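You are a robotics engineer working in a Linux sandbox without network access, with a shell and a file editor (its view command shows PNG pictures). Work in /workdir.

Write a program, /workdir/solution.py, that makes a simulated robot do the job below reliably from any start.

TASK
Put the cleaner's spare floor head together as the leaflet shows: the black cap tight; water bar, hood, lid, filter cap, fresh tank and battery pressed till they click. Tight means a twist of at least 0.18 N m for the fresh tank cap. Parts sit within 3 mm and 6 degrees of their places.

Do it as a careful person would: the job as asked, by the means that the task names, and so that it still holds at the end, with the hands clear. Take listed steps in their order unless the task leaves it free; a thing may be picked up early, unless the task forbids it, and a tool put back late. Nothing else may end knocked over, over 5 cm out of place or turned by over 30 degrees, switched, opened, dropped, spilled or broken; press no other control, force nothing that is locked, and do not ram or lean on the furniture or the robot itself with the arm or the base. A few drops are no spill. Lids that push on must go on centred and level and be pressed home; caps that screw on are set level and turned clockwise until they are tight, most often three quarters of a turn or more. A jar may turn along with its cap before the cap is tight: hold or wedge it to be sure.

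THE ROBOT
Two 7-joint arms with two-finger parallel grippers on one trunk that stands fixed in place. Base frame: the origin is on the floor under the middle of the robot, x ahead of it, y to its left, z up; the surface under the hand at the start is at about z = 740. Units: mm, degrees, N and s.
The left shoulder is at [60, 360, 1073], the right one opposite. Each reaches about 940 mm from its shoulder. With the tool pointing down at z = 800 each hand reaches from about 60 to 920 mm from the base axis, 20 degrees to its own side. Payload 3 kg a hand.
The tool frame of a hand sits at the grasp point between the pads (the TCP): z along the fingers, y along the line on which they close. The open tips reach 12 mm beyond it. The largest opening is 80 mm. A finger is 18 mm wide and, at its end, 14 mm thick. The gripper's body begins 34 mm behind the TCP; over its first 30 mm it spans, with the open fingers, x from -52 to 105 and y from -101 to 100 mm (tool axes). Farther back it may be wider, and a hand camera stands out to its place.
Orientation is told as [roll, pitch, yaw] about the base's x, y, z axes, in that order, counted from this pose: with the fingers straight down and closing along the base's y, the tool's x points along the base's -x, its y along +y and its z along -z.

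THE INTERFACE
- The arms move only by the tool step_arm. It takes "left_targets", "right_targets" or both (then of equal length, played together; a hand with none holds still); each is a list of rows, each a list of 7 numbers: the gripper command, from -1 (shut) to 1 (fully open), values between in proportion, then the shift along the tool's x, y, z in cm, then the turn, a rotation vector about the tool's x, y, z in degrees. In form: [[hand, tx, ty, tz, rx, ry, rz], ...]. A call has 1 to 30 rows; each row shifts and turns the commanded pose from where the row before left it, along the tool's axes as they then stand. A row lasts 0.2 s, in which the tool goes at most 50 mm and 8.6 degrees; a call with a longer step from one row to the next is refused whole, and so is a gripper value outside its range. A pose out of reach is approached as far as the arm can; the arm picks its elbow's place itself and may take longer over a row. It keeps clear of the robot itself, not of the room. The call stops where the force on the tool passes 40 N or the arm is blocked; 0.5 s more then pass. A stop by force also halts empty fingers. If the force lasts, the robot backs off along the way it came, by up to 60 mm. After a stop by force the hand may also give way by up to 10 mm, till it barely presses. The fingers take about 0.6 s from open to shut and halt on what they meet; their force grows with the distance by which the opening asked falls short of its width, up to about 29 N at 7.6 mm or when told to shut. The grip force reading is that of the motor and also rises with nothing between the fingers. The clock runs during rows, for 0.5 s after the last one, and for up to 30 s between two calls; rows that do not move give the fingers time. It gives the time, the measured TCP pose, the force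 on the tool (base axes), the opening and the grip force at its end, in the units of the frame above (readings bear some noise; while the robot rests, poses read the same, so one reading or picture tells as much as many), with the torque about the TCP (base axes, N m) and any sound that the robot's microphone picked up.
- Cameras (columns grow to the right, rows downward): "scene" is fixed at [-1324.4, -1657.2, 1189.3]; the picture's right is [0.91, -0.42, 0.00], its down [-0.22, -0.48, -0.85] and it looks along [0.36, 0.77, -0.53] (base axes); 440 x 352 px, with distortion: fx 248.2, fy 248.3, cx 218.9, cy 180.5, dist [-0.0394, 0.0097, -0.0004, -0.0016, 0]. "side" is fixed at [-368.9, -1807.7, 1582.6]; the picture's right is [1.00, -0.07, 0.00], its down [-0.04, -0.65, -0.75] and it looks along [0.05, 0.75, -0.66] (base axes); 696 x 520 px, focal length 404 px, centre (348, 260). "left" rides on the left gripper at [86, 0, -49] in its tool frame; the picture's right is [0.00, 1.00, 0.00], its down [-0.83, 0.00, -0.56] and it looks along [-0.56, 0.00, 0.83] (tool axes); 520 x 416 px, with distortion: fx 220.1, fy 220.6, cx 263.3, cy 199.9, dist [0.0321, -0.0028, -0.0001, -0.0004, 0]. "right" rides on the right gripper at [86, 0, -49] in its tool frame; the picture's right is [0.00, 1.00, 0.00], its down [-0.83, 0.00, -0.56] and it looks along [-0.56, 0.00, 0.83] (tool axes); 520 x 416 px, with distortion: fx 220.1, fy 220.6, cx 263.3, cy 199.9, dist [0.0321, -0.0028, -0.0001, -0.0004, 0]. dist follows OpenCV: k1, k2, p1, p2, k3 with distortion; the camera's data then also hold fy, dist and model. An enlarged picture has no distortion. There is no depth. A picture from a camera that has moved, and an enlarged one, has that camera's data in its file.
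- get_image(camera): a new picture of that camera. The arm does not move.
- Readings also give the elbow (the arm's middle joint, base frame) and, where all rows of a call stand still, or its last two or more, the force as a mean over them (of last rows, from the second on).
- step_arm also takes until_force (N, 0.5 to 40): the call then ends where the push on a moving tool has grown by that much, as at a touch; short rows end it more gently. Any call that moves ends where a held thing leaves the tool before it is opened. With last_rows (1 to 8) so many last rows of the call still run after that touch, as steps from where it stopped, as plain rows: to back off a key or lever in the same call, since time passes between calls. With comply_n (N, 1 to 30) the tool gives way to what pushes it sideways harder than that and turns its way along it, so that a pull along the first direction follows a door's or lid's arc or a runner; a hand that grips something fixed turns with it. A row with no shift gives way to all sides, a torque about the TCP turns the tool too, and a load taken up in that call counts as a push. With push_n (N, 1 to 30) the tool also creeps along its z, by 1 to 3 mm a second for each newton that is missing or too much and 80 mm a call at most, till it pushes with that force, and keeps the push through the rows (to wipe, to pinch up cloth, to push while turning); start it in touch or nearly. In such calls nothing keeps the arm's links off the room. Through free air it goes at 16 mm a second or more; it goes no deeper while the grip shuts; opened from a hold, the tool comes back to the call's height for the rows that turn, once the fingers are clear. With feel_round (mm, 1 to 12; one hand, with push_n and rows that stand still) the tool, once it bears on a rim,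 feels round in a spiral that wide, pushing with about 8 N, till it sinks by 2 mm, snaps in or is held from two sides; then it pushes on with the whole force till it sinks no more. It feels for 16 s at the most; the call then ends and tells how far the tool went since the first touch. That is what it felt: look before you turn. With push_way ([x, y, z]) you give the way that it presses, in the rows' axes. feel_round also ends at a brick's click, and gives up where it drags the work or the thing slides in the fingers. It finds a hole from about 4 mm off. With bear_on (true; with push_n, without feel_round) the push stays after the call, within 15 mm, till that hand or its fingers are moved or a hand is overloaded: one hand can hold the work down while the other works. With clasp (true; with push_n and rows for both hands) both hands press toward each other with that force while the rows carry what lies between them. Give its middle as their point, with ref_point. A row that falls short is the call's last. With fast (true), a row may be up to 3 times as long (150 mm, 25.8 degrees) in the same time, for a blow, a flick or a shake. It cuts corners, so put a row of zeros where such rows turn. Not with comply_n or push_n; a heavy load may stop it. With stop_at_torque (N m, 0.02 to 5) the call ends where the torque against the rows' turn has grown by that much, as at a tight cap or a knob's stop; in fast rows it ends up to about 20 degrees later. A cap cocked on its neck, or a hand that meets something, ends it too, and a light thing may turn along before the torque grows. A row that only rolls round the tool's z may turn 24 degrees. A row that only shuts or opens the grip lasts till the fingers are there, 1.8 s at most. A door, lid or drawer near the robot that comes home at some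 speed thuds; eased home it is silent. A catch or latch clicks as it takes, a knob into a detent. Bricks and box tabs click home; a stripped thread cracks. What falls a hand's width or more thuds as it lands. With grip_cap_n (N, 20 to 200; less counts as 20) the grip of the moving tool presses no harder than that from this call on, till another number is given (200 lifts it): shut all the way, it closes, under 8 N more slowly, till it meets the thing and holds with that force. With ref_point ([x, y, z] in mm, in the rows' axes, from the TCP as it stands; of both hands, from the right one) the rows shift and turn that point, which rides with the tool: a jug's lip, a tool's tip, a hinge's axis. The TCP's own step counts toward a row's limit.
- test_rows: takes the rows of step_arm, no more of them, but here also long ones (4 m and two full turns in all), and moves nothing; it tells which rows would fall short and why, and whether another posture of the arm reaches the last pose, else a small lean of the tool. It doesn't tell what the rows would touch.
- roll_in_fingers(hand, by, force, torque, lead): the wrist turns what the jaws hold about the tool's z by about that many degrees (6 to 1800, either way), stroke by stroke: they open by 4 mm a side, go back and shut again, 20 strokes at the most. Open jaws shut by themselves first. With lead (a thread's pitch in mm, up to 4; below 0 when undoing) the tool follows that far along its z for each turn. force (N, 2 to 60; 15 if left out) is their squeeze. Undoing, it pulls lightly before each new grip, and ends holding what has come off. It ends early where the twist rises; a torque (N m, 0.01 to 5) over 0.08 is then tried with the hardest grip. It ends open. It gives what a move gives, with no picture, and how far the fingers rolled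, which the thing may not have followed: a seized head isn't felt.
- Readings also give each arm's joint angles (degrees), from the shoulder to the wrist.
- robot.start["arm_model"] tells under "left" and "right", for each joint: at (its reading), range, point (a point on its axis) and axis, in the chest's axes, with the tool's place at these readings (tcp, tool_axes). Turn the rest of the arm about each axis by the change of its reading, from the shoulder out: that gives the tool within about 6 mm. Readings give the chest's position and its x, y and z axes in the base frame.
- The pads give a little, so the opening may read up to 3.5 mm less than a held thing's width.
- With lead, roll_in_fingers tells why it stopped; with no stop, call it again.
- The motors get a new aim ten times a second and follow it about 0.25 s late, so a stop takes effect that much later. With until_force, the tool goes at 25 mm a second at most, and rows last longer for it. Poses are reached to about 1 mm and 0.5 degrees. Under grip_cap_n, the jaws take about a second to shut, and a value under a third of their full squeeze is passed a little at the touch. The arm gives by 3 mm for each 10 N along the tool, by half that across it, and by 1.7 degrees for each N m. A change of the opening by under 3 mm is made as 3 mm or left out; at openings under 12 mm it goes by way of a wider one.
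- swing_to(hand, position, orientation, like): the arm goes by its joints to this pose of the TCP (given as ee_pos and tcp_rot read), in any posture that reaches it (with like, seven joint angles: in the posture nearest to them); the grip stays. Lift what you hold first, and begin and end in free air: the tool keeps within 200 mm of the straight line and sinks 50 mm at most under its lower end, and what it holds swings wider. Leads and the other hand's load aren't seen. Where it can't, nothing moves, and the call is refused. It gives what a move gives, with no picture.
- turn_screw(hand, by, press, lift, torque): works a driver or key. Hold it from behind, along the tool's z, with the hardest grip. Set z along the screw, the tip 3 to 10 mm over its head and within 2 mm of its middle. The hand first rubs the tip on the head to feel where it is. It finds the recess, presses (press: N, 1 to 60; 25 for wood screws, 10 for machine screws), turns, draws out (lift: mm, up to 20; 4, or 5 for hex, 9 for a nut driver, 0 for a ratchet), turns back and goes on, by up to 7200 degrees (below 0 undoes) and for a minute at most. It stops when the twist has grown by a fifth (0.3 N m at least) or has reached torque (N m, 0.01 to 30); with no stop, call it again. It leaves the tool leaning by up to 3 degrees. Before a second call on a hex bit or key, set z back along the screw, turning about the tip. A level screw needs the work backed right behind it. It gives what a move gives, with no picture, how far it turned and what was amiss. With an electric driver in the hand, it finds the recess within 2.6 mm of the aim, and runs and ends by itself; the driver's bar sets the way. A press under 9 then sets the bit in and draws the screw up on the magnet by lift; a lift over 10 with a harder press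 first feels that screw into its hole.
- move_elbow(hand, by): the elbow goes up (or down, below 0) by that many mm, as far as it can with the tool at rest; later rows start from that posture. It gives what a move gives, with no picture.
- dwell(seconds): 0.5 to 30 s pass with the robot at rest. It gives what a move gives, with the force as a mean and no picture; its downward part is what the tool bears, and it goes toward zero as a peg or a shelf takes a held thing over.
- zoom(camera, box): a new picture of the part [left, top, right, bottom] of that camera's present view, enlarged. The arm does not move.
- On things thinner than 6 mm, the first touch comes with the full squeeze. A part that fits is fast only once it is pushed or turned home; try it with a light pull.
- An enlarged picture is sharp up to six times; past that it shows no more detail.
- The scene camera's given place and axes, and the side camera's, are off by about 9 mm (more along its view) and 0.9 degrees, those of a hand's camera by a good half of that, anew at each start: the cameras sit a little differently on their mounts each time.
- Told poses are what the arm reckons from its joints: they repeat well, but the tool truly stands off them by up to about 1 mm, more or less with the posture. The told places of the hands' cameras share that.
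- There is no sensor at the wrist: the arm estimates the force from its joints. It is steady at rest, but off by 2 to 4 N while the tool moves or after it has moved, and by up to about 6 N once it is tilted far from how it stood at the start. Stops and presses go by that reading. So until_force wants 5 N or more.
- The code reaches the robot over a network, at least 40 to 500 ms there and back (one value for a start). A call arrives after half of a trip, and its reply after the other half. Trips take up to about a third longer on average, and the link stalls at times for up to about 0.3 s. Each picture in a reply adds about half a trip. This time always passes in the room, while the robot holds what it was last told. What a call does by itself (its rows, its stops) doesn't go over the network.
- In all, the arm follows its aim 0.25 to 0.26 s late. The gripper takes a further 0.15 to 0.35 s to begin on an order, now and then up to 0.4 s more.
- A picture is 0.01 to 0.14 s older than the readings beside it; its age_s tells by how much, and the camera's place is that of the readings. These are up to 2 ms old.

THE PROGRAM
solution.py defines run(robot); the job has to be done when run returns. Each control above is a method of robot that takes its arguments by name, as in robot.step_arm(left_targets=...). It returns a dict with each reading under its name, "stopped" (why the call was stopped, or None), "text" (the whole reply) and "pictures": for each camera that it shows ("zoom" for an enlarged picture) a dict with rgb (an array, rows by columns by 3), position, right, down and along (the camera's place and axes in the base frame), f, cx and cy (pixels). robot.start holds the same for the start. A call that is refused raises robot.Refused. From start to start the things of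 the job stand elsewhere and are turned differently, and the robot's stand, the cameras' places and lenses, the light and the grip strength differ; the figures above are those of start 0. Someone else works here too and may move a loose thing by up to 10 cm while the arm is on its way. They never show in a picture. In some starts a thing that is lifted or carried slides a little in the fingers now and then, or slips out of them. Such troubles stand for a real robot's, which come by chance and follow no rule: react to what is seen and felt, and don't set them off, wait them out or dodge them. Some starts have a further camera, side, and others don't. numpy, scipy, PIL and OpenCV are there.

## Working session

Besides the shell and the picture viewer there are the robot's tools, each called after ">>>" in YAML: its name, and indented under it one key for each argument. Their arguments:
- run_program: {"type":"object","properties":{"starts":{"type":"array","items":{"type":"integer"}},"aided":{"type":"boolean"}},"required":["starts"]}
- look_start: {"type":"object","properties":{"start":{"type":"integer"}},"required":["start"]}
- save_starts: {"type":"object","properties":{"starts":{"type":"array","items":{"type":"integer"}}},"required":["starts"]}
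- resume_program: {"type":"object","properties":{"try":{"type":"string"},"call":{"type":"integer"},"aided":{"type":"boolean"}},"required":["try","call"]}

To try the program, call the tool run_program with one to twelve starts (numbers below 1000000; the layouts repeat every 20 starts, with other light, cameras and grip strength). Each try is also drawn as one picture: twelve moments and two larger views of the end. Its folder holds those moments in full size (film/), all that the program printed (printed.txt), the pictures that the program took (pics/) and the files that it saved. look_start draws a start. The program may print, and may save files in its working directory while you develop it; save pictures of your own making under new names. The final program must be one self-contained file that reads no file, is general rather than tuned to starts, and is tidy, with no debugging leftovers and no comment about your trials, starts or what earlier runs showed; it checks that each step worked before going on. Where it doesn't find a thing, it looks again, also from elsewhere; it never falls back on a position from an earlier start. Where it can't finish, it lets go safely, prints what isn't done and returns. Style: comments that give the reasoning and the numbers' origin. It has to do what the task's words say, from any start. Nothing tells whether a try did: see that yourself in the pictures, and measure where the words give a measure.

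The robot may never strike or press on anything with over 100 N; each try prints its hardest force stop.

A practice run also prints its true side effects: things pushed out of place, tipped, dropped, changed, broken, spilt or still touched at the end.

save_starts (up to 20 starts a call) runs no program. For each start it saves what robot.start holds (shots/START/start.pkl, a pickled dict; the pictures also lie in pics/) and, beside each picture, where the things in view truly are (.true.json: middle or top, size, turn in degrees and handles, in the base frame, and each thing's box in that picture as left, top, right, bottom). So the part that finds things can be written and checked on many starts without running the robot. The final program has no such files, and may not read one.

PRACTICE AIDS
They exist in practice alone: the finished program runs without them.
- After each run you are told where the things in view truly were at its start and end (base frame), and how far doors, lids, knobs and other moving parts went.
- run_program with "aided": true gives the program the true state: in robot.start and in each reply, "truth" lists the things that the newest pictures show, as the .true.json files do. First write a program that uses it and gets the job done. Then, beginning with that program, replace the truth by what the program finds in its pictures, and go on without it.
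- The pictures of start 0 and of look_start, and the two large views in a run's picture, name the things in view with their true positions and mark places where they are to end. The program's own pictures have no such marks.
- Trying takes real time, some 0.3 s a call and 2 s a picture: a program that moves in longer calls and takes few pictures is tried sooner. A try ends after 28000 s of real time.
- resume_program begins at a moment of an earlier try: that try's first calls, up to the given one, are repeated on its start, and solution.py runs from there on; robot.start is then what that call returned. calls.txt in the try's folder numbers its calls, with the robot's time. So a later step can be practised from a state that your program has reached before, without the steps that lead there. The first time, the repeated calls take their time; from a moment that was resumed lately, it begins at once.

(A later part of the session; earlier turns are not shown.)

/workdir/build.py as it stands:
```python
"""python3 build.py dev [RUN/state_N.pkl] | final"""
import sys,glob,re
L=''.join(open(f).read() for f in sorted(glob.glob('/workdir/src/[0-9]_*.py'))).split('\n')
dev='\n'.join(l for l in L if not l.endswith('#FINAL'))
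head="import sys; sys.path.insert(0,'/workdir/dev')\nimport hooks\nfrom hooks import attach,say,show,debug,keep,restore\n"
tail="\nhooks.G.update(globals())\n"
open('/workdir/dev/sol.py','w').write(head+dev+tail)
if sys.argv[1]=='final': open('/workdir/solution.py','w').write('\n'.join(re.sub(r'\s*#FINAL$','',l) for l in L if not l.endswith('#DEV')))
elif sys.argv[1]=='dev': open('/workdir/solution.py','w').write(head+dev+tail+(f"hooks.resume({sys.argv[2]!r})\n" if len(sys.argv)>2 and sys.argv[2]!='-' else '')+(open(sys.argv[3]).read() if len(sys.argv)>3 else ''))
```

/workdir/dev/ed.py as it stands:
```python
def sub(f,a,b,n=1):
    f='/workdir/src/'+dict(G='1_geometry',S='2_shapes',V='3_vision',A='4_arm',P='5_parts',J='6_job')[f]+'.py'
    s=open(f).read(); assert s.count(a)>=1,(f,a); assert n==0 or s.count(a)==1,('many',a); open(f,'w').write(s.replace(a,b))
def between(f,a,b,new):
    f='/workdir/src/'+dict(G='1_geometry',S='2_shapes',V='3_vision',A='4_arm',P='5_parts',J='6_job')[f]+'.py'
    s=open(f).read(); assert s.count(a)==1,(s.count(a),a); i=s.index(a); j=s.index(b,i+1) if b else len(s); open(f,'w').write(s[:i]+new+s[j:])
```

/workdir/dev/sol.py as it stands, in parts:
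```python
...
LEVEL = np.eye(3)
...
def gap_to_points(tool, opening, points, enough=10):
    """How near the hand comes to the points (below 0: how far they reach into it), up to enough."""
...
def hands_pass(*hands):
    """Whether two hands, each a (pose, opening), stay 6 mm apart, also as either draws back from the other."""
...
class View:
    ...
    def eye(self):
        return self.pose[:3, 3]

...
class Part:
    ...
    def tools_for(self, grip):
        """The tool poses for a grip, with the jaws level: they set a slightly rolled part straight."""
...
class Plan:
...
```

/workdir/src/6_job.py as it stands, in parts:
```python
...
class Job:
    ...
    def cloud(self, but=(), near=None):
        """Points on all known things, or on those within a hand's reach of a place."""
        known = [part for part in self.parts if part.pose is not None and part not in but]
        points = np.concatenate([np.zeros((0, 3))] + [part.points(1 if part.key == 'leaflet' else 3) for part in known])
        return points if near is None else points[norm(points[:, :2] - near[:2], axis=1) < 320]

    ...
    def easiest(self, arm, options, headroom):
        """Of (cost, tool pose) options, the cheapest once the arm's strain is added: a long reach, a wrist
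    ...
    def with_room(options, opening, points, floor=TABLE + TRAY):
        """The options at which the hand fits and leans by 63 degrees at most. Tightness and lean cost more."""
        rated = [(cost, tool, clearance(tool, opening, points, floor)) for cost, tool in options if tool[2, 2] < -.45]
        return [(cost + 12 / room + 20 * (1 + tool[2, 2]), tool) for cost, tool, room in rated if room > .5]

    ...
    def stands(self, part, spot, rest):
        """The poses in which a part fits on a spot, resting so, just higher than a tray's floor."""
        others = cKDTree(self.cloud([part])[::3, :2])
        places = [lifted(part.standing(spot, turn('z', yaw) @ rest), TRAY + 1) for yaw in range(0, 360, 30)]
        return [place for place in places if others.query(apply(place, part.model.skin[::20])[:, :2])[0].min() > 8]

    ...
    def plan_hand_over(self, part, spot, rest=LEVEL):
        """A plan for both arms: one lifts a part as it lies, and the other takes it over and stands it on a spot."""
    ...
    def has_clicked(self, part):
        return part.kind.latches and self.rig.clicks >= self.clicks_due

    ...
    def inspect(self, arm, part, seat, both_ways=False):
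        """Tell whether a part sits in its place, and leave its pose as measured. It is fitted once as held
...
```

```bash
cd /workdir && sed -n 331,620p src/6_job.py
```

```text
        """The poses in which a part fits on a spot, resting so, just higher than a tray's floor."""
        others = cKDTree(self.cloud([part])[::3, :2])
        places = [lifted(part.standing(spot, turn('z', yaw) @ rest), TRAY + 1) for yaw in range(0, 360, 30)]
        return [place for place in places if others.query(apply(place, part.model.skin[::20])[:, :2])[0].min() > 8]

    def plan_aside(self, part, spot, rest=LEVEL, onward=None, ignoring=()):
        """A plan to set a part on a spot, resting so, and turned so that onward() finds a plan from there."""
        def plan_for(goals):
            return (self.plan(part, goals, part.kind.grips, ignoring)
                    or self.plan(part, goals, part.kind.spare, ignoring))
        places = self.stands(part, spot, rest)
        plan, now, goals = plan_for([(0, place) for place in places]), part.pose, []
        if not (plan and onward):
            return plan
        for part.pose in places:
            goals += [(later.cost, part.pose) for later in [onward()] if later]
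        part.pose = now
        return plan_for(goals)

    def plan_hand_over(self, part, spot, rest=LEVEL):
        """A plan for both arms: one lifts a part as it lies, and the other takes it over and stands it on a spot."""
        here, there = self.cloud([part], part.middle), self.cloud([part], spot)
        goals, firsts, seconds = self.stands(part, spot, rest), [], []
        for grip in (*part.kind.grips, *part.kind.spare):
            picks = self.with_room([(0, tool) for tool in part.tools_for(grip)], grip.width + 3, here, part.floor)
            places = self.with_room([(0, goal @ grip.tool) for goal in goals], grip.width + 6, there)
            if (picks or places) and gap_to_points(grip.tool, grip.width + 7, part.model.skin[::3]) > .5:
                for arm in self.arms:
                    firsts.append((*self.easiest(arm, picks, 90), arm, grip))
                    seconds += [(*best, arm, replace(grip, tool=twin @ grip.tool))
                                for best in [self.easiest(arm, places, 60)]
                                for twin in part.twins(np.eye(4))[::1 if part.kind.fold else 6]]
        pairs = [(a, b) for a in firsts for b in seconds if a[2] is not b[2] and np.isfinite(a[0] + b[0])]
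        pairs.sort(key=lambda pair: pair[0][0] + pair[1][0])
        for (cost, pick, giver, first), (more, place, taker, second) in pairs:
            if hands_pass((first.tool, first.width + 10), (second.tool, second.width + 14)):
                meeting = self.meeting(part, (giver, first), (taker, second))
                if meeting is not None:
                    onward = Plan(more, part, taker, second, meeting @ second.tool, place)
                    return Plan(cost + more, part, giver, first, pick, meeting @ first.tool, onward)
        return None

    def meeting(self, part, *holds):
        """The pose of a part in the air at which two arms, each with a grip, come at it from their own sides."""
        (giver, first), (_, second) = holds
        facing = spin(swing(first.tool[:3, 2] - second.tool[:3, 2], giver.shoulder * [0, -1, 0]))
        best = np.inf, None
        for roll in range(0, 360, 30):
            place = pose(MEETING, turn('y', roll) @ facing) @ pose(-part.model.middle)
            tools = [(arm, place @ grip.tool) for arm, grip in holds]
            if all(tool[0, 2] > -.1 and tool[2, 2] < .1 for _, tool in tools):      # neither backward nor upward
                cost = sum(self.easiest(arm, [(tool[2, 2], at)], 0)[0]
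                           for arm, tool in tools for at in (tool, self.way_out(arm, tool)[-1]))
                best = min(best, (cost, place), key=lambda option: option[0])
        return best[1]

    @staticmethod
    def way_out(arm, tool):
        """From a meeting: back until the fingers are clear, then aside until the hand is free to turn."""
        back = tool @ pose((0, 0, -60))
        return back, shifted(back, 130 * unit(arm.shoulder * [0, 1, 0]))

    def plans_to_help(self, part, seat):
        """For a part that no one grip brings to its seat: stand it on a free spot, where either hand can
        grip it anew; else lay it there so that it can be stood up; else turn it over from hand to hand;
        else move a neighbour out of the way; else draw it out of its corner with a slanted grip."""
        sweep = Sweep(self.survey(), *WORK_TOP)
        spots, lying = list(self.free_spots(part, sweep)), part.pose[:3, :3]
        plans = [(0, self.plan_aside(part, spot, LEVEL, lambda: self.plan_fitting(part, seat))) for spot in spots]
        if abs(lying[2, 2]) < .7:       # one more move weighs as much as an awkward reach
            plans += [(7, self.plan_aside(part, spot, lying, lambda: self.plan_aside(part, spot))) for spot in spots]
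        yield min(plans, key=lambda pair: pair[0] + pair[1].cost if pair[1] else np.inf, default=(0, None))[1]
        for spot in spots if lying[2, 2] < .7 else ():
            yield self.plan_hand_over(part, spot)
        others = [other for other in self.loose() if other is not part and other.pose is not None]
        others.sort(key=lambda other: norm(other.points(9) - part.middle, axis=1).min())
        for count, other in enumerate(others[:5], 1):
            gone = others[:count]       # the one whose going makes room is surely in the way
            if (self.plan_fitting(part, seat, gone)
                    or any(self.plan_aside(part, spot, ignoring=gone) for spot in spots[:2])):
                for spot in self.free_spots(other, sweep):
                    if norm(spot - part.middle[:2]) > 150:
                        yield self.plan_aside(other, spot)
        for spot in spots[:3]:
            goals = [(0, place) for place in self.stands(part, spot, lying)]
            yield self.plan(part, goals, slanted([*part.kind.grips, *part.kind.spare]))

    # ---- taking and setting down

    @staticmethod
    def close_on(arm, part, grip):
        """Shut the jaws, and tell whether they hold something of the right width. The pads give, so a width
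        reads 1 mm short. The foam is only nipped, so that it stays nearly round."""
        opening, leeway = (grip.width - 4, 12) if part.key == 'foam' else (0, 4)
        arm.grip(opening)
        return arm.read('finger_force') > 1 and abs(arm.read('grip_width') + 1 - grip.width) < leeway

    def pick(self, plan):
        arm, part, grip = plan.arm, plan.part, plan.grip
        say(part.key, arm.name, 'cost', round(plan.cost, 1), 'pick', show(plan.pick @ pose(rotation=DOWN)), 'place', show(plan.place @ pose(rotation=DOWN)), 'room', round(clearance(plan.pick, grip.width + 3, self.cloud([part])), 1), round(clearance(plan.place, grip.width + 6, self.cloud([part])), 1))  #DEV
        self.make_way_for(arm)
        views = self.sight(arm, part, plan.pick)
        goal = min(part.tools_for(grip), key=lambda tool: angle(tool, plan.pick), default=plan.pick)
        for other in self.loose():      # close neighbours are measured in the same picture
            if other is not part and other.pose is not None and clearance(goal, grip.span + 14, other.points(3)) < 4:
                hiding = self.cloud([other])
                place, met, _ = self.match(other.model, other.pose, views, (2, 2, 1, 1, 1, 2), 6, .3, hiding)
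                say(' neighbour', other.key, show(inv(other.pose) @ place), round(met, 2))  #DEV
                other.pose = place if met > .4 else other.pose
        # Where there is little room the fingers go down the middle of it.
        points = self.cloud([part], part.middle)
        gap = max(np.arange(grip.gap, 1.2, -.5),
                  key=lambda gap: min(gap, clearance(goal, grip.span + 2 * gap, points, -np.inf)))
        arm.opening = opening = min(80, grip.span + 2 * gap)
        say(' gap', gap, round(clearance(goal, opening, points), 1)) if gap < grip.gap else 0  #DEV
        if clearance(goal, opening, points, part.floor - 1) < .3:
            self.failed.append(goal)
            raise Trouble('there is no room for the hand')
        self.travel(arm, lifted(goal, 55))
        if arm.lower(goal) > 4:
            arm.rise(40)
            self.failed.append(goal)
            self.find_again(arm, part)
            if len(self.failed) > 1:
                self.find_all([other for other in self.loose() if other is not part])
            raise Trouble('the hand met something on its way down')
        if not self.close_on(arm, part, grip):
            arm.grip(opening)
            arm.rise(60)
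            self.failed.append(goal)
            self.find_again(arm, part)
            raise Trouble('the jaws did not close on it')
        # The jaws centre and straighten the part; along the pads it stays where it was.
        offset = (inv(arm.pose) @ goal)[:3, 3] * [1, 0, 1]
        arm.load = Load(part, pose(offset) @ inv(grip.tool), grip.width, goal @ inv(grip.tool))
        arm.rise(30)

    def let_go(self, arm):
        load, arm.load = arm.load, None
        load.part.pose = arm.pose @ load.pose
        arm.grip(load.width + 7)
        arm.rise(45)

    def set_down(self, arm, goal):
        """Set the load down at a tool pose; the table may be a tray's thickness lower."""
        self.travel(arm, lifted(goal, 30))
        arm.lower(lifted(goal, -TRAY - 2))
        self.let_go(arm)

    def hand_over(self, plan):
        """Pass the load to the other hand in the air."""
        giver, taker, grip = plan.arm, plan.onward.arm, plan.onward.grip
        load = giver.load
        self.travel(giver, plan.place)
        view = giver.look(apply(giver.pose @ load.pose, load.part.model.skin[::20]))
        with suppress(Trouble):         # against the room it may not show well, and is then as it was gripped
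            self.weigh_grip(giver, view, giver.pose[:3, 3])
        held = giver.pose @ load.pose
        goal, taker.opening = held @ grip.tool, min(80, grip.width + 14)
        if not hands_pass((giver.pose, load.width + 10), (goal, taker.opening)):
            raise Trouble('it has slid so far that the other hand has no room')
        back, aside = self.way_out(taker, goal)
        self.travel(taker, aside)
        taker.go(back)
        taker.go(goal, step=5, until_force=8)
        leaving = taker
        if distance(taker.pose, goal) < 4 and self.close_on(taker, load.part, grip):
            place = plan.onward.place @ inv(grip.tool)
            taker.load, giver.load, leaving = Load(load.part, inv(taker.pose) @ held, grip.width, place), None, giver
        leaving.grip(load.width + 10 if leaving is giver else grip.width + 14)
        leaving.go(*self.way_out(leaving, leaving.aim), step=15)
        self.park(leaving)
        if leaving is taker:
            raise Trouble('the other hand did not get hold of it')

    def weigh_grip(self, arm, view, about):
        """Measure how the part lies in the fingers. It can slide and swing only along the pads."""
        load, tool = arm.load, arm.pose
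        part, hiding = load.part, self.cloud([load.part], about)
        model = MODELS.get('nipped_' + part.key, part.model)

        def measure(guess, spread, reach):
            move, met = fit([(model, guess)], [view], spread, reach, .2, hiding, tool)
            return move @ guess, met
        close = (2, .4, 1.5, 1, 3, 1), 7
        place, met = measure(tool @ load.pose, *close)
        slid, better = measure(measure(tool @ load.pose, (6, .4, 6, 1, 9, 1), 20)[0], *close)
        say(' held', show(inv(tool) @ place @ inv(load.pose)), round(met, 2), 'wide', show(inv(tool) @ slid @ inv(load.pose))[[0, 2, 4]], round(better, 2))  #DEV
        if better > met + .08:
            place, met = slid, better
        debug('hover ' + part.key, view, [(model, place)])  #DEV
        if met < .3:
            raise Trouble('it does not show in the fingers as it should')
        part.pose, load.pose = place, inv(tool) @ place

    def line_up(self, arm, seat, holder, drop, aside):
        """Bring the load over its seat. Both are measured in one picture, so the errors of arm and camera
        cancel. Gives the tool's pose for letting go, drop mm above the place and aside mm along the tool's x,
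        and leaves the part 3 mm over the seat's mouth."""
        load, searched = arm.load, False
        part, entry = load.part, max(load.part.kind.mouth - drop, 0)
        goal = load.tool_at(arm.aim, lifted(self.chassis.pose @ seat, drop))
        for _ in range(5):
            tool, about = arm.pose, (self.chassis.pose @ seat)[:3, 3]
            part.pose = tool @ load.pose
            view = arm.look(np.r_[part.points(20), about + (CORNERS - .5) * [110, 110, 0]])
            self.weigh_grip(arm, view, about)
            met, shift = self.sight_chassis(view, about)
            place = self.chassis.pose @ seat
            say(' seat', np.round(place[:3, 3] - about, 1), round(met, 2))  #DEV
            if (met < .33 or shift > 4.5) and not searched:
                searched = True
                self.find_chassis_again(arm)
                self.travel(arm, lifted(load.tool_at(goal, lifted(self.chassis.pose @ seat, drop)), entry + 18))
                continue
            if holder:          # it has about a mm of play in its own seat
                hiding = self.cloud((), about)
                move, met = fit([(holder.model, holder.pose)], [view], (.6, .6, .3, .3, .3, .5), 3, .2, hiding)
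                say(' holder', np.round((move @ place - place)[:3, 3], 1), round(met, 2))  #DEV
                place = move @ place if met > .4 else place
            goal = load.tool_at(tool, lifted(place, drop))
            if norm((goal - tool)[:2, 3]) < 4 and angle(goal, tool) < 4:
                break
            arm.go(lifted(goal, entry + 18), step=10)
        points = self.cloud([part], about)
        extra = next((dz for dz in (0, 2, 4) if clearance(lifted(goal, dz), load.width + 6, points) > .3), None)
        if extra is None:
            raise Trouble('it has slid so far that the hand has no room')
        goal = goal @ pose((aside, 0, 0))
        arm.go(lifted(goal, entry + 8), step=10)
        arm.settle(lifted(goal, max(entry + 3, extra)))
        return lifted(goal, extra)

    def has_clicked(self, part):
        return part.kind.latches and self.rig.clicks >= self.clicks_due

    def push(self, arm, part, height):
        """Press straight down, harder step by step, until the part clicks or, if it has no catch, until the
        tool is down at a height. Under load the arm also strains sideways, so each step eases that off."""
        def home():
            return self.has_clicked(part) if part.kind.latches else arm.pose[2, 3] < height + 1
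        down = (-arm.pose[2, :3]).tolist()
        for force in (11, 15, 19, 23, 27, 30, 30) if part.kind.latches else (12, 16):       # catches take up to 25 N
            if not home():
                ease = .8 * GIVE_ACROSS * arm.read('force') * [1, 1, 0] @ arm.aim[:3, :3]
                arm.send([[*ease, 0, 0, 0]] + [STILL] * 5, push_n=force, push_way=down)
        if part.kind.latches and not home():        # the reading may run a few N high
            arm.go(*[lifted(arm.aim, -5 * GIVE_ALONG)] * 4)
        pressed = home() and arm.pose[2, 3] < height + OFF_PLACE + 1
        arm.go(lifted(arm.pose, -.5))
        return pressed

    def press(self, arm, part, seat):
        """Press a part that lies in its seat home with the fingertips."""
        point, opening = part.kind.press
        spot = apply(self.chassis.pose @ seat, point) + 12 * UP        # the tips reach 12 mm beyond the TCP
        tools = [(0, pose(spot, turn('z', yaw) @ DOWN)) for yaw in range(0, 360, 10)]
        options = self.with_room(tools, opening, self.cloud([part], spot))
        for arm in sorted(self.arms, key=lambda other: other is not arm):
            tool = self.easiest(arm, [(cost + angle(tool, arm.aim) / 90, tool) for cost, tool in options], 40)[1]
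            if tool is not None:
                self.make_way_for(arm)
                arm.opening = opening
                self.travel(arm, lifted(tool, part.kind.mouth + 12))
                arm.grip(opening)
                # A catch that gives under a hand that is still going lets the hard fingertips strike home.
                arm.lower(lifted(tool, -3 if part.kind.latches else -1), step=1.5)
                home = self.push(arm, part, spot[2])
                say(' pressed', round(arm.pose[2, 3] - spot[2], 1), home)  #DEV
                arm.rise(35)
                return home
        return False

    def insert(self, plan, seat, holder):
        """Put the load in its seat and let go. Tells whether it has clicked home at the right height."""
        arm, kind = plan.arm, plan.part.kind
        drop = (plan.place @ inv(plan.grip.tool))[2, 3] - (self.chassis.pose @ seat)[2, 3]
        hover = max(kind.mouth - drop, 0) + 18
        # Where the fingers can follow it in, a part is pressed as it is held, which keeps it level.
        pressed = kind.latches and drop < 1
        self.travel(arm, lifted(plan.place, hover))
        # The camera looks at a slant along the tool's x, so that is where a miss most likely lies.
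        # Feeling for the hole drags at the work, and comes last.
        for aside, feel in ((0, False), (.6, False), (-.6, False), (0, True), (0, True)):
            goal = self.line_up(arm, seat, holder, drop, aside)
            short = arm.lower(goal)
            say(' short', round(short, 1), 'off', np.round((arm.pose - goal)[:2, 3], 1), 'drop', round(drop, 1))  #DEV
            # A catch begins to hold back up to 8 mm before home, and the foam rubs in its ring.
            allowed = max(9 - drop, 2.5) if kind.latches else 6 if plan.part.key == 'foam' else 2.5
            if feel and short > allowed and arm.pose[2, 2] < -.97:
```

```bash
cd /workdir && sed -n 621,900p src/6_job.py; cat dev/t_ho.py; cat dev/x_drop.py
```

```text
                arm.send([STILL] * 3, push_n=9, feel_round=3)
                arm.go(arm.pose)
                short = arm.pose[2, 3] - goal[2, 3]
                say(' felt', round(short, 1), 'off', np.round((arm.pose - goal)[:2, 3], 1))  #DEV
            home = pressed and short < allowed and self.push(arm, plan.part, goal[2, 3])
            say(' pushed', round(arm.pose[2, 3] - goal[2, 3], 1), home) if pressed else 0  #DEV
            # The hand stands too high also if the part has slid in it. So whatever has clicked, or holds
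            # fast, is let go: a pull on it would lift the chassis.
            if (self.has_clicked(plan.part) or arm.pose[2, 3] - goal[2, 3] < (2.5 if pressed else allowed)
                    or not arm.draw_out(hover - short)):
                self.let_go(arm)
                return home
        self.failed.append(plan.place)
        raise Trouble('it does not go in')

    # ---- proving

    def inspect(self, arm, part, seat, both_ways=False):
        """Tell whether a part sits in its place, and leave its pose as measured. It is fitted once as held
        by its seat and once as free; a second view, from another side, settles any doubt."""
        views, first = [], None
        for _ in range(2):
            part.pose = self.chassis.pose @ seat
            about = part.pose[:3, 3]
            views.append(self.look_over(arm, part, arm.aim, first))
            first = arm.aim
            self.sight_chassis(views[-1], about)
            due, hiding = self.chassis.pose @ seat, self.cloud([part], about)
            place, met, _ = self.match(part.model, due, views, (.7, .7, 3, 2, 2, 2), 8, .2, hiding)
            free = self.match(part.model, lifted(due, 4), views, (5, 5, 6, 7, 7, 4), 18, .4, hiding)[0]
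            free, better, _ = self.match(part.model, free, views, (1.5, 1.5, 1.5, 2, 2, 2), 6, .2, hiding)
            say(' check', show(inv(due) @ place), round(met, 2), 'free', show(inv(due) @ free), round(better, 2))  #DEV
            if better > met + .05:
                place, met = free, better
            debug('check ' + part.key, views[-1], [(part.model, place)])  #DEV
            part.pose, part.just_found = place, met > .36
            sits = met > .36 and distance(place, due) < OFF_PLACE and norm(part.turn_between(place, due)) < OFF_TURN
            if sits and not both_ways:
                break
        return sits

    def see_home(self, arm, part, seat):
        """Make sure of a part that was let go in its seat; press it if it has to click, or sits high."""
        kind, part.pose = part.kind, self.chassis.pose @ seat
        if (kind.latches or part.key == 'foam') and self.press(arm, part, seat) and kind.latches:
            return
        for chances in (1, 0):
            if self.inspect(arm, part, seat, both_ways=part.key == 'cap'):
                if not kind.latches or self.has_clicked(part):
                    return
            due = self.chassis.pose @ seat
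            centred = (part.just_found and norm((part.pose - due)[:2, 3]) < 4
                       and norm(part.turn_between(part.pose, due)) < 12)
            if not (chances and centred and kind.press):
                break
            if self.press(arm, part, seat) and kind.latches:
                return
        self.laid = None
        if not part.just_found:
            self.find_again(arm, part, fallen=True)
        raise Trouble('it does not sit in its place')

    def first_stroke(self, arm, cap):
        """The tool's pose at the start of a stroke, about the cap's measured axis. Half a mm sideways tips
        the tank out of its catch, but only across its width: so the jaws close along its length, and turn
        only a little to either side of that."""
        spot = apply(cap.pose, cap.kind.grips[0].tool[:3, 3])
        points, options = self.cloud([cap], spot), []
        for yaw in range(0, 360, 15):
            tools = [pose(spot, self.chassis.pose[:3, :3] @ turn('z', yaw + by * STROKE) @ DOWN) for by in (.5, 0, -.5)]
            room = min(clearance(lifted(tool, -3 * PITCH), 52, points) for tool in tools)
            if room > 2 and arm.solve(tools[-1]) is not None:
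                options.append((12 / room + 10 * abs(np.sin(np.radians(yaw))), tools[0]))
        return self.easiest(arm, options, 45)[1]

    def screw_on(self, arm, cap):
        """Turn the cap clockwise, stroke by stroke, until it bears well over the 0.18 N m asked."""
        for arm in sorted(self.arms, key=lambda other: other is not arm):
            start = self.first_stroke(arm, cap)
            if start is not None:
                break
        else:
            raise Unfinished('there is no room to turn the black cap')
        self.make_way_for(arm)
        arm.opening, turned, borne, rows = 52, 0, [], round(STROKE / 7.5)
        self.travel(arm, lifted(start, 30))
        arm.lower(start)

        def centred():
            """The shut jaws draw the hand onto the cap's axis, and so tell where that is along their line."""
            closing = arm.pose[:3, 1] * [1, 1, 0]
            return shifted(start, .5 * closing * (closing @ (arm.pose - start)[:3, 3]))
        while turned < 1500 and len(borne) < 60:        # up to a turn to find the thread, and two in it
            arm.settle(lifted(start, -PITCH * max(turned - 180, 0) / 360))
            idle = arm.read('torque')[2]
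            arm.grip(0, squeeze=20)         # slowly, or the first pad to arrive jolts the tank
            if abs(arm.read('grip_width') - 41) > 4:
                break
            start = centred()
            # The hand follows the thread, and a mm more (3 N) to keep the cap in it.
            stroke = [[0, 0, (PITCH * STROKE / 360 + 1) / rows, 0, 0, 7.5]] * rows
            stopped = arm.send(stroke, stop_at_torque=.3, grip_cap_n=200)
            start = centred()
            # The reading errs by up to 0.15 N m after a move, so 0.45 is aimed at, in two readings running.
            twists = [arm.read('torque')[2] - idle]
            while (stopped or twists[0] > .25) and len(twists) < 9 and np.mean(twists[-2:]) < .45:
                arm.send([[0, 0, 0, 0, 0, 3.5], STILL, STILL])
                twists.append(arm.read('torque')[2] - idle)
            turned += angle(arm.pose, start)
            held = arm.read('torque')[2]
            arm.grip(52)
            borne.append((held - arm.read('torque')[2] + np.mean(twists[-2:])) / 2)
            say(' turned', round(turned), np.round(twists, 2), round(borne[-1], 2), 'clicks', self.rig.clicks)  #DEV
            if borne[-1] > .38 or len(borne) > 2 and min(borne[-3:]) > .26:
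                arm.rise(45)
                return
        arm.grip(52)
        arm.rise(45)
        self.laid = None        # it has not found the thread, so it is set on anew
        raise Trouble('the cap does not come tight')

    # ---- the steps

    def bring(self, key, seat, holder):
        """Take a part of this kind to its seat or a move nearer to that, from wherever things now are.
        Tells whether it is already known to be home."""
        for part in self.loose(key):
            if part.pose is None:
                self.find_all([part], True, (30, -50))
        parts = [part for part in self.loose(key) if part.pose is not None]
        # A part that has already been brought to the chassis comes first.
        there = [part for part in parts if norm(part.middle - apply(self.chassis.pose, seat[:3, 3])) < 80]
        plans = [plan for plan in (self.plan_fitting(part, seat) for part in there or parts) if plan]
        if not plans:
            plan = next((plan for part in there or parts for plan in self.plans_to_help(part, seat) if plan), None)
            if not plan:
                self.find_all(self.loose(), True, (-40, 50))
                raise Trouble('no grip is found for it')
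            self.pick(plan)
            if plan.onward:
                self.hand_over(plan)
                plan = plan.onward
            self.set_down(plan.arm, plan.place)
            return False
        plan, home = min(plans, key=lambda plan: plan.cost), False
        self.pick(plan)
        try:
            home = self.insert(plan, seat, holder)
        except Dropped:
            if norm((plan.arm.pose @ plan.arm.load.pose - self.chassis.pose @ seat)[:2, 3]) > 10:
                raise
            self.let_go(plan.arm)       # it fell straight into its seat, or onto it
        self.laid = plan.arm, plan.part
        return home

    def attempt(self, key, seat, holder):
        """One go at a step. Gives the part if it ends fitted."""
        home = not self.laid and self.bring(key, seat, holder)
        if not self.laid:
            return None
        arm, part = self.laid
        if not home:
            self.see_home(arm, part, seat)
        if key == 'cap':
            self.screw_on(arm, part)
            seat[2, 3] -= 2 * PITCH
        return part

    def recover(self):
        """Make ready after some trouble: set a held part back, or look for a lost one."""
        for arm in self.arms:
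            if arm.load:
                try:
                    arm.rise(5)
                    self.set_down(arm, arm.load.tool_at(arm.aim, arm.load.origin))
                except Dropped:
                    part = arm.load.part
                    self.let_go(arm)
                    self.find_again(arm, part, fallen=True)

    def close_catches(self):
        """A catch that was heard to let go is pressed home again. Most likely it is the latest one."""
        for part in self.fitted()[::-1] * 2:
            if part.kind.latches and self.rig.clicks < self.clicks_due:
                with suppress(Trouble):
                    self.press(self.arms[0], part, part.seat)
        if self.rig.clicks < self.clicks_due:
            raise Unfinished('a catch has let go and does not take again')

    def do_step(self, key, place, inside):
        holder = next((part for part in self.parts if part.key == inside), None)
        self.clicks_due, self.failed, self.laid = self.rig.clicks + KINDS[key].latches, [], None
        reason = 'it needs too many grips'
        for _ in range(12):
            seat = pose(place)
            try:
                self.recover()
                part = self.attempt(key, seat, holder)
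            except Trouble as trouble:
                part, reason = None, str(trouble)
                say('TROUBLE', key, reason[:100])  #DEV
            if part:
                part.seat, part.pose = seat, self.chassis.pose @ seat
                return
        raise Unfinished(reason)

    def begin(self):
        self.find_all(self.parts)
        if self.chassis.pose is None:
            self.find_all(self.parts, offset=(-40, 50))
        if self.chassis.pose is None:
            raise Unfinished('the chassis is not found')
        self.ground = self.cloud()[::20]

    def withdraw(self):
        """Set down whatever is held, and take both hands well clear."""
        for arm in self.arms:
            if arm.load:
                with suppress(Trouble):
                    self.set_down(arm, arm.load.tool_at(arm.aim, arm.load.origin))
            if arm.load:        # then just where it is
                with suppress(Trouble):
                    arm.lower(lifted(arm.pose, TABLE + 20 - arm.pose[2, 3]))
                self.let_go(arm)
        for arm in self.arms:
            with suppress(Trouble):
                self.park(arm)


def run(robot):
    robot = attach(robot)  #DEV
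    job, done = Job(robot), 0
    done = restore(job)  #DEV
    try:
        if not done:  #DEV
          job.begin()  #DEV
        job.begin()  #FINAL
        for step in STEPS:  #FINAL
        for step in STEPS[max(done, 0):]:  #DEV
            done = max(done, 0); keep(job, done)  #DEV
            job.do_step(*step)
            job.close_catches()
            done += 1
        say('ALL DONE', job.rig.now['time_s'], 'clicks', job.rig.clicks)  #DEV
    except (Unfinished, Trouble) as reason:
        say('GAVE UP', reason)  #DEV
        print(f'Stopped: {reason}. Not fitted: ' + ', '.join(KINDS[key].name for key, _, _ in STEPS[done:]) + '.')
    finally: robot.save()  #DEV
    job.withdraw()
import sys; sys.path.insert(0,'/workdir/dev')
from t_new import *
import io,contextlib
n=101; J=job_for(n); D=hooks.load('036_start93/state_0.pkl'); hooks.put(J,D)
for key,rest in [('lid',UPSIDE_DOWN),('comb',ON_SIDE),('comb',turn('x',-90)),('cap',UPSIDE_DOWN),('bar',ON_SIDE),('filter_cap',UPSIDE_DOWN),('sieve',UPSIDE_DOWN),('battery',UPSIDE_DOWN),('battery',ON_SIDE),('fresh',ON_SIDE),('fresh',turn('x',-90)),('fresh',ON_FLANK),('basket',ON_FLANK),('wheel',turn('y',-68))]:
    part=J.loose(key)[0]; keep=part.pose; out=[]
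    for yaw in (0,70,200):
        part.pose=part.standing(np.array([480,520.]),turn('z',yaw)@rest); J.loose('hood')[0].pose=None; t=time.time()
        p=J.plan_hand_over(part,np.array([400,-480.]))
        out.append(f'{time.time()-t:.1f}s '+('none' if not p else f'{p.arm.name[0]} {p.cost:.1f} z{p.place[:3,2].round(1)} {p.onward.pick[:3,2].round(1)}'))
    print(key,rotvec(rest).round(),*out,sep=' | '); part.pose=keep
# practice harness: lets chosen parts fall once on their way, to exercise the recovery
import os,re
DROPS={0:['comb','lid','cap'],1:['bar','sieve','battery'],2:['roller','filter_cap','foam'],3:['wheel','basket','fresh'],4:['hood','float','lid'],5:['comb','dirty','cap']}
_n=int(re.findall(r'start(\d+)',os.getcwd())[-1]); _todo=list(DROPS[_n%6]); _insert=Job.insert
def _dropping(self,plan,seat,holder):
    if plan.part.key in _todo:
        _todo.remove(plan.part.key); arm=plan.arm; rng=np.random.default_rng(_n+len(_todo))
        arm.rise(rng.uniform(20,70))
        way=(plan.place-arm.aim)[:3,3]*[1,1,0]; step=unit(way)*rng.uniform(5,14)@arm.aim[:3,:3]
        g=arm.opening/40-1; o=min(1,(arm.load.width+10)/40-1); row=[*(step/10).tolist(),0,0,0]
        say('TROUBLE injected drop',plan.part.key,show(arm.pose))
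        self.rig.call('step_arm',**{arm.name+'_targets':[[g,*row]]+[[o,*row]]*4+[[g,0,0,0,0,0,0]]*5})
        arm.aim=arm.pose
        raise Dropped('it slipped from the fingers')
    return _insert(self,plan,seat,holder)
Job.insert=_dropping
```

```bash
cd /workdir && python3 build.py dev - && time python3 dev/t_ho.py 2>&1 | tail -20; grep -n "def park" -A14 src/6_job.py; nproc
```

```text
lid | [180.   0.   0.] | 3.3s l 2.4 z[ 0. -1.  0.] [-0.  1. -0.] | 3.6s l 2.4 z[ 0. -1.  0.] [-0.  1. -0.] | 3.2s l 2.4 z[-0. -1.  0.] [-0.  1.  0.]
comb | [90.  0.  0.] | 0.9s l 13.2 z[ 0.  -0.7 -0.7] [ 0.   0.7 -0.7] | 0.9s l 13.3 z[ 0.  -0.7 -0.7] [ 0.   0.7 -0.7] | 0.9s l 13.2 z[-0.  -0.7 -0.7] [-0.   0.7 -0.7]
comb | [-90.   0.   0.] | 0.9s l 13.2 z[-0.  -0.7 -0.7] [-0.   0.7 -0.7] | 0.9s l 13.3 z[ 0.  -0.7 -0.7] [ 0.   0.7 -0.7] | 0.9s l 13.2 z[ 0.  -0.7 -0.7] [ 0.   0.7 -0.7]
cap | [180.   0.   0.] | 8.4s l 2.4 z[-0. -1. -0.] [-0.  1.  0.] | 8.3s l 2.4 z[-0. -1. -0.] [-0.  1.  0.] | 8.3s l 2.4 z[-0. -1. -0.] [-0.  1.  0.]
bar | [90.  0.  0.] | 0.7s l 12.8 z[ 0.2 -0.7 -0.7] [ 0.2  0.7 -0.7] | 0.9s l 12.9 z[ 0.2 -0.7 -0.7] [ 0.2  0.7 -0.7] | 0.5s l 12.8 z[ 0.2 -0.7 -0.7] [ 0.2  0.7 -0.7]
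filter_cap | [180.   0.   0.] | 8.6s l 2.4 z[-0. -1. -0.] [-0.  1.  0.] | 8.4s l 2.4 z[-0. -1. -0.] [-0.  1.  0.] | 8.8s l 2.4 z[-0. -1. -0.] [-0.  1.  0.]
sieve | [180.   0.   0.] | 8.1s l 3.6 z[-0. -1. -0.] [-0.  1.  0.] | 7.9s l 3.6 z[-0. -1. -0.] [-0.  1.  0.] | 8.4s l 3.6 z[-0. -1. -0.] [-0.  1.  0.]
battery | [180.   0.   0.] | 1.8s l 2.4 z[ 0. -1. -0.] [-0.  1.  0.] | 1.7s l 2.4 z[ 0. -1. -0.] [-0.  1.  0.] | 1.7s l 2.4 z[ 0. -1. -0.] [-0.  1.  0.]
battery | [90.  0.  0.] | 3.7s none | 3.7s none | 4.3s none
fresh | [90.  0.  0.] | 1.3s none | 1.3s none | 1.3s none
fresh | [-90.   0.   0.] | 1.1s none | 1.3s none | 1.1s none
fresh | [ 0. 90.  0.] | 2.3s none | 2.1s none | 2.0s none
basket | [ 0. 90.  0.] | 4.9s none | 5.4s none | 3.6s none
wheel | [  0. -68.   0.] | 11.6s none | 12.7s none | 12.9s none
80:    def park(self, arm, untwist=False):
81-        """Take an arm out to its side, over everything. There it is safe to swing it into a good posture."""
82-        goal = pose((400, 500 * np.sign(arm.shoulder[1]), 1080), DOWN)
83-        try:
84-            there = distance(arm.pose, goal) < 20 or self.cross(arm, goal)
85-        except Trouble:
86-            there = False
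87-            arm.rise(goal[2, 3] - arm.aim[2, 3])
88-        if untwist or not there:
89-            arm.swing_to(goal)
90-
91-    def make_way_for(self, arm):
92-        for other in self.arms:
93-            if other is not arm:
94-                self.park(other)
2
real	2m55.954s
user	2m49.593s
sys	0m0.483s
```

```bash
cd /workdir && cat dev/ed.py && cat > dev/e.py <<'EOF'
from ed import *
between('J','''    def plan_hand_over(self, part, spot, rest=LEVEL):''','''    def meeting(self, part, *holds):''','''    def plan_hand_over(self, part, spot):
        """A plan for both arms: one lifts a part as it lies, and the other takes it over and stands it on a spot."""
        here, there = self.cloud([part], part.middle), self.cloud([part], spot)
        goals, twins = self.stands(part, spot, LEVEL), part.twins(np.eye(4))[::1 if part.kind.fold else 6]
        lifts, landings = [], []        # each arm's half of a plan; the meeting is filled in last
        for grip in (*part.kind.grips, *part.kind.spare):
            picks = self.with_room([(0, tool) for tool in part.tools_for(grip)], grip.width + 3, here, part.floor)
            places = self.with_room([(0, goal @ grip.tool) for goal in goals], grip.width + 6, there)
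            if (picks or places) and gap_to_points(grip.tool, grip.width + 7, part.model.skin[::3]) > .5:
                for arm in self.arms:
                    cost, pick = self.easiest(arm, picks, 90)
                    lifts.append(Plan(cost, part, arm, grip, pick, None))
                    cost, place = self.easiest(arm, places, 60)
                    landings += [Plan(cost, part, arm, replace(grip, tool=twin @ grip.tool), None, place)
                                 for twin in twins]
        pairs = [(a, b) for a in lifts for b in landings if a.arm is not b.arm and np.isfinite(a.cost + b.cost)]
        for lift, landing in sorted(pairs, key=lambda pair: pair[0].cost + pair[1].cost):
            first, second = lift.grip, landing.grip
            if hands_pass((first.tool, first.width + 10), (second.tool, second.width + 14)):
                meeting = self.meeting(part, (lift.arm, first), (landing.arm, second))
                if meeting is not None:
                    onward = replace(landing, pick=meeting @ second.tool)
                    return replace(lift, cost=lift.cost + landing.cost, place=meeting @ first.tool, onward=onward)
        return None

''')
sub('J','''            if self.inspect(arm, part, seat, both_ways=part.key == 'cap'):
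                if not kind.latches or self.has_clicked(part):
                    return
''','''            sits = self.inspect(arm, part, seat, both_ways=part.key == 'cap')
            if sits and (self.has_clicked(part) or not kind.latches):
                return
''')
EOF
(cd dev && python3 e.py) && sed -n '/def plan_hand_over/,/def way_out/p' src/6_job.py
```

```text
def sub(f,a,b,n=1):
    f='/workdir/src/'+dict(G='1_geometry',S='2_shapes',V='3_vision',A='4_arm',P='5_parts',J='6_job')[f]+'.py'
    s=open(f).read(); assert s.count(a)>=1,(f,a); assert n==0 or s.count(a)==1,('many',a); open(f,'w').write(s.replace(a,b))
def between(f,a,b,new):
    f='/workdir/src/'+dict(G='1_geometry',S='2_shapes',V='3_vision',A='4_arm',P='5_parts',J='6_job')[f]+'.py'
    s=open(f).read(); assert s.count(a)==1,(s.count(a),a); i=s.index(a); j=s.index(b,i+1) if b else len(s); open(f,'w').write(s[:i]+new+s[j:])
    def plan_hand_over(self, part, spot):
        """A plan for both arms: one lifts a part as it lies, and the other takes it over and stands it on a spot."""
        here, there = self.cloud([part], part.middle), self.cloud([part], spot)
        goals, twins = self.stands(part, spot, LEVEL), part.twins(np.eye(4))[::1 if part.kind.fold else 6]
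        lifts, landings = [], []        # each arm's half of a plan; the meeting is filled in last
        for grip in (*part.kind.grips, *part.kind.spare):
            picks = self.with_room([(0, tool) for tool in part.tools_for(grip)], grip.width + 3, here, part.floor)
            places = self.with_room([(0, goal @ grip.tool) for goal in goals], grip.width + 6, there)
            if (picks or places) and gap_to_points(grip.tool, grip.width + 7, part.model.skin[::3]) > .5:
                for arm in self.arms:
                    cost, pick = self.easiest(arm, picks, 90)
                    lifts.append(Plan(cost, part, arm, grip, pick, None))
                    cost, place = self.easiest(arm, places, 60)
                    landings += [Plan(cost, part, arm, replace(grip, tool=twin @ grip.tool), None, place)
                                 for twin in twins]
        pairs = [(a, b) for a in lifts for b in landings if a.arm is not b.arm and np.isfinite(a.cost + b.cost)]
        for lift, landing in sorted(pairs, key=lambda pair: pair[0].cost + pair[1].cost):
            first, second = lift.grip, landing.grip
            if hands_pass((first.tool, first.width + 10), (second.tool, second.width + 14)):
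                meeting = self.meeting(part, (lift.arm, first), (landing.arm, second))
                if meeting is not None:
                    onward = replace(landing, pick=meeting @ second.tool)
                    return replace(lift, cost=lift.cost + landing.cost, place=meeting @ first.tool, onward=onward)
        return None

    def meeting(self, part, *holds):
        """The pose of a part in the air at which two arms, each with a grip, come at it from their own sides."""
        (giver, first), (_, second) = holds
        facing = spin(swing(first.tool[:3, 2] - second.tool[:3, 2], giver.shoulder * [0, -1, 0]))
        best = np.inf, None
        for roll in range(0, 360, 30):
            place = pose(MEETING, turn('y', roll) @ facing) @ pose(-part.model.middle)
            tools = [(arm, place @ grip.tool) for arm, grip in holds]
            if all(tool[0, 2] > -.1 and tool[2, 2] < .1 for _, tool in tools):      # neither backward nor upward
                cost = sum(self.easiest(arm, [(tool[2, 2], at)], 0)[0]
                           for arm, tool in tools for at in (tool, self.way_out(arm, tool)[-1]))
                best = min(best, (cost, place), key=lambda option: option[0])
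        return best[1]

    @staticmethod
    def way_out(arm, tool):
```

```bash
cd /workdir && python3 build.py dev - && sed 's/^for key,rest in \[.*\]:$/for key,rest in [("lid",UPSIDE_DOWN),("comb",ON_SIDE),("battery",UPSIDE_DOWN)]:/' dev/t_ho.py > dev/t_ho2.py && python3 dev/t_ho2.py | tail -4; python3 build.py final && wc -l solution.py && awk 'length>120' solution.py | wc -l; python3 -m pyflakes solution.py 2>&1 | head; grep -nE "say\(|debug\(|#DEV|#FINAL|open\(|hooks" solution.py; grep -niE "start [0-9]|trial|earlier run|tried" solution.py; cp solution.py dev/final_v3.py; rm -rf dev/src_v3; cp -r src dev/src_v3; tail -22 solution.py
```

```text
lid | [180.   0.   0.] | 3.4s l 2.4 z[ 0. -1.  0.] [-0.  1. -0.] | 3.3s l 2.4 z[ 0. -1.  0.] [-0.  1. -0.] | 3.3s l 2.4 z[-0. -1.  0.] [-0.  1.  0.]
comb | [90.  0.  0.] | 0.9s l 13.2 z[ 0.  -0.7 -0.7] [ 0.   0.7 -0.7] | 0.9s l 13.3 z[ 0.  -0.7 -0.7] [ 0.   0.7 -0.7] | 0.9s l 13.2 z[-0.  -0.7 -0.7] [-0.   0.7 -0.7]
battery | [180.   0.   0.] | 1.7s l 2.4 z[ 0. -1. -0.] [-0.  1.  0.] | 1.7s l 2.4 z[ 0. -1. -0.] [-0.  1.  0.] | 1.7s l 2.4 z[ 0. -1. -0.] [-0.  1.  0.]
2056 solution.py
0
python3.13: No module named pyflakes
6:its click, by the twist that it bears, or by another look. What goes wrong is looked at and tried again.
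526:    """A quick function that tells, for many trial moves at once, the share of edges that they meet."""
539:    """A random search, ever narrower about the best trials, with a slight liking for small moves."""
546:        trials = moves[:, None] + random.normal(size=(24, 60, 6)) * spread * width * np.linspace(0, 1.5, 60)[:, None]
547:        moves = trials[np.arange(24), score(trials).argmax(1)]
                with suppress(Trouble):
                    self.set_down(arm, arm.load.tool_at(arm.aim, arm.load.origin))
            if arm.load:        # then just where it is
                with suppress(Trouble):
                    arm.lower(lifted(arm.pose, TABLE + 20 - arm.pose[2, 3]))
                self.let_go(arm)
        for arm in self.arms:
            with suppress(Trouble):
                self.park(arm)


def run(robot):
    job, done = Job(robot), 0
    try:
        job.begin()
        for step in STEPS:
            job.do_step(*step)
            job.close_catches()
            done += 1
    except (Unfinished, Trouble) as reason:
        print(f'Stopped: {reason}. Not fitted: ' + ', '.join(KINDS[key].name for key, _, _ in STEPS[done:]) + '.')
    job.withdraw()
```

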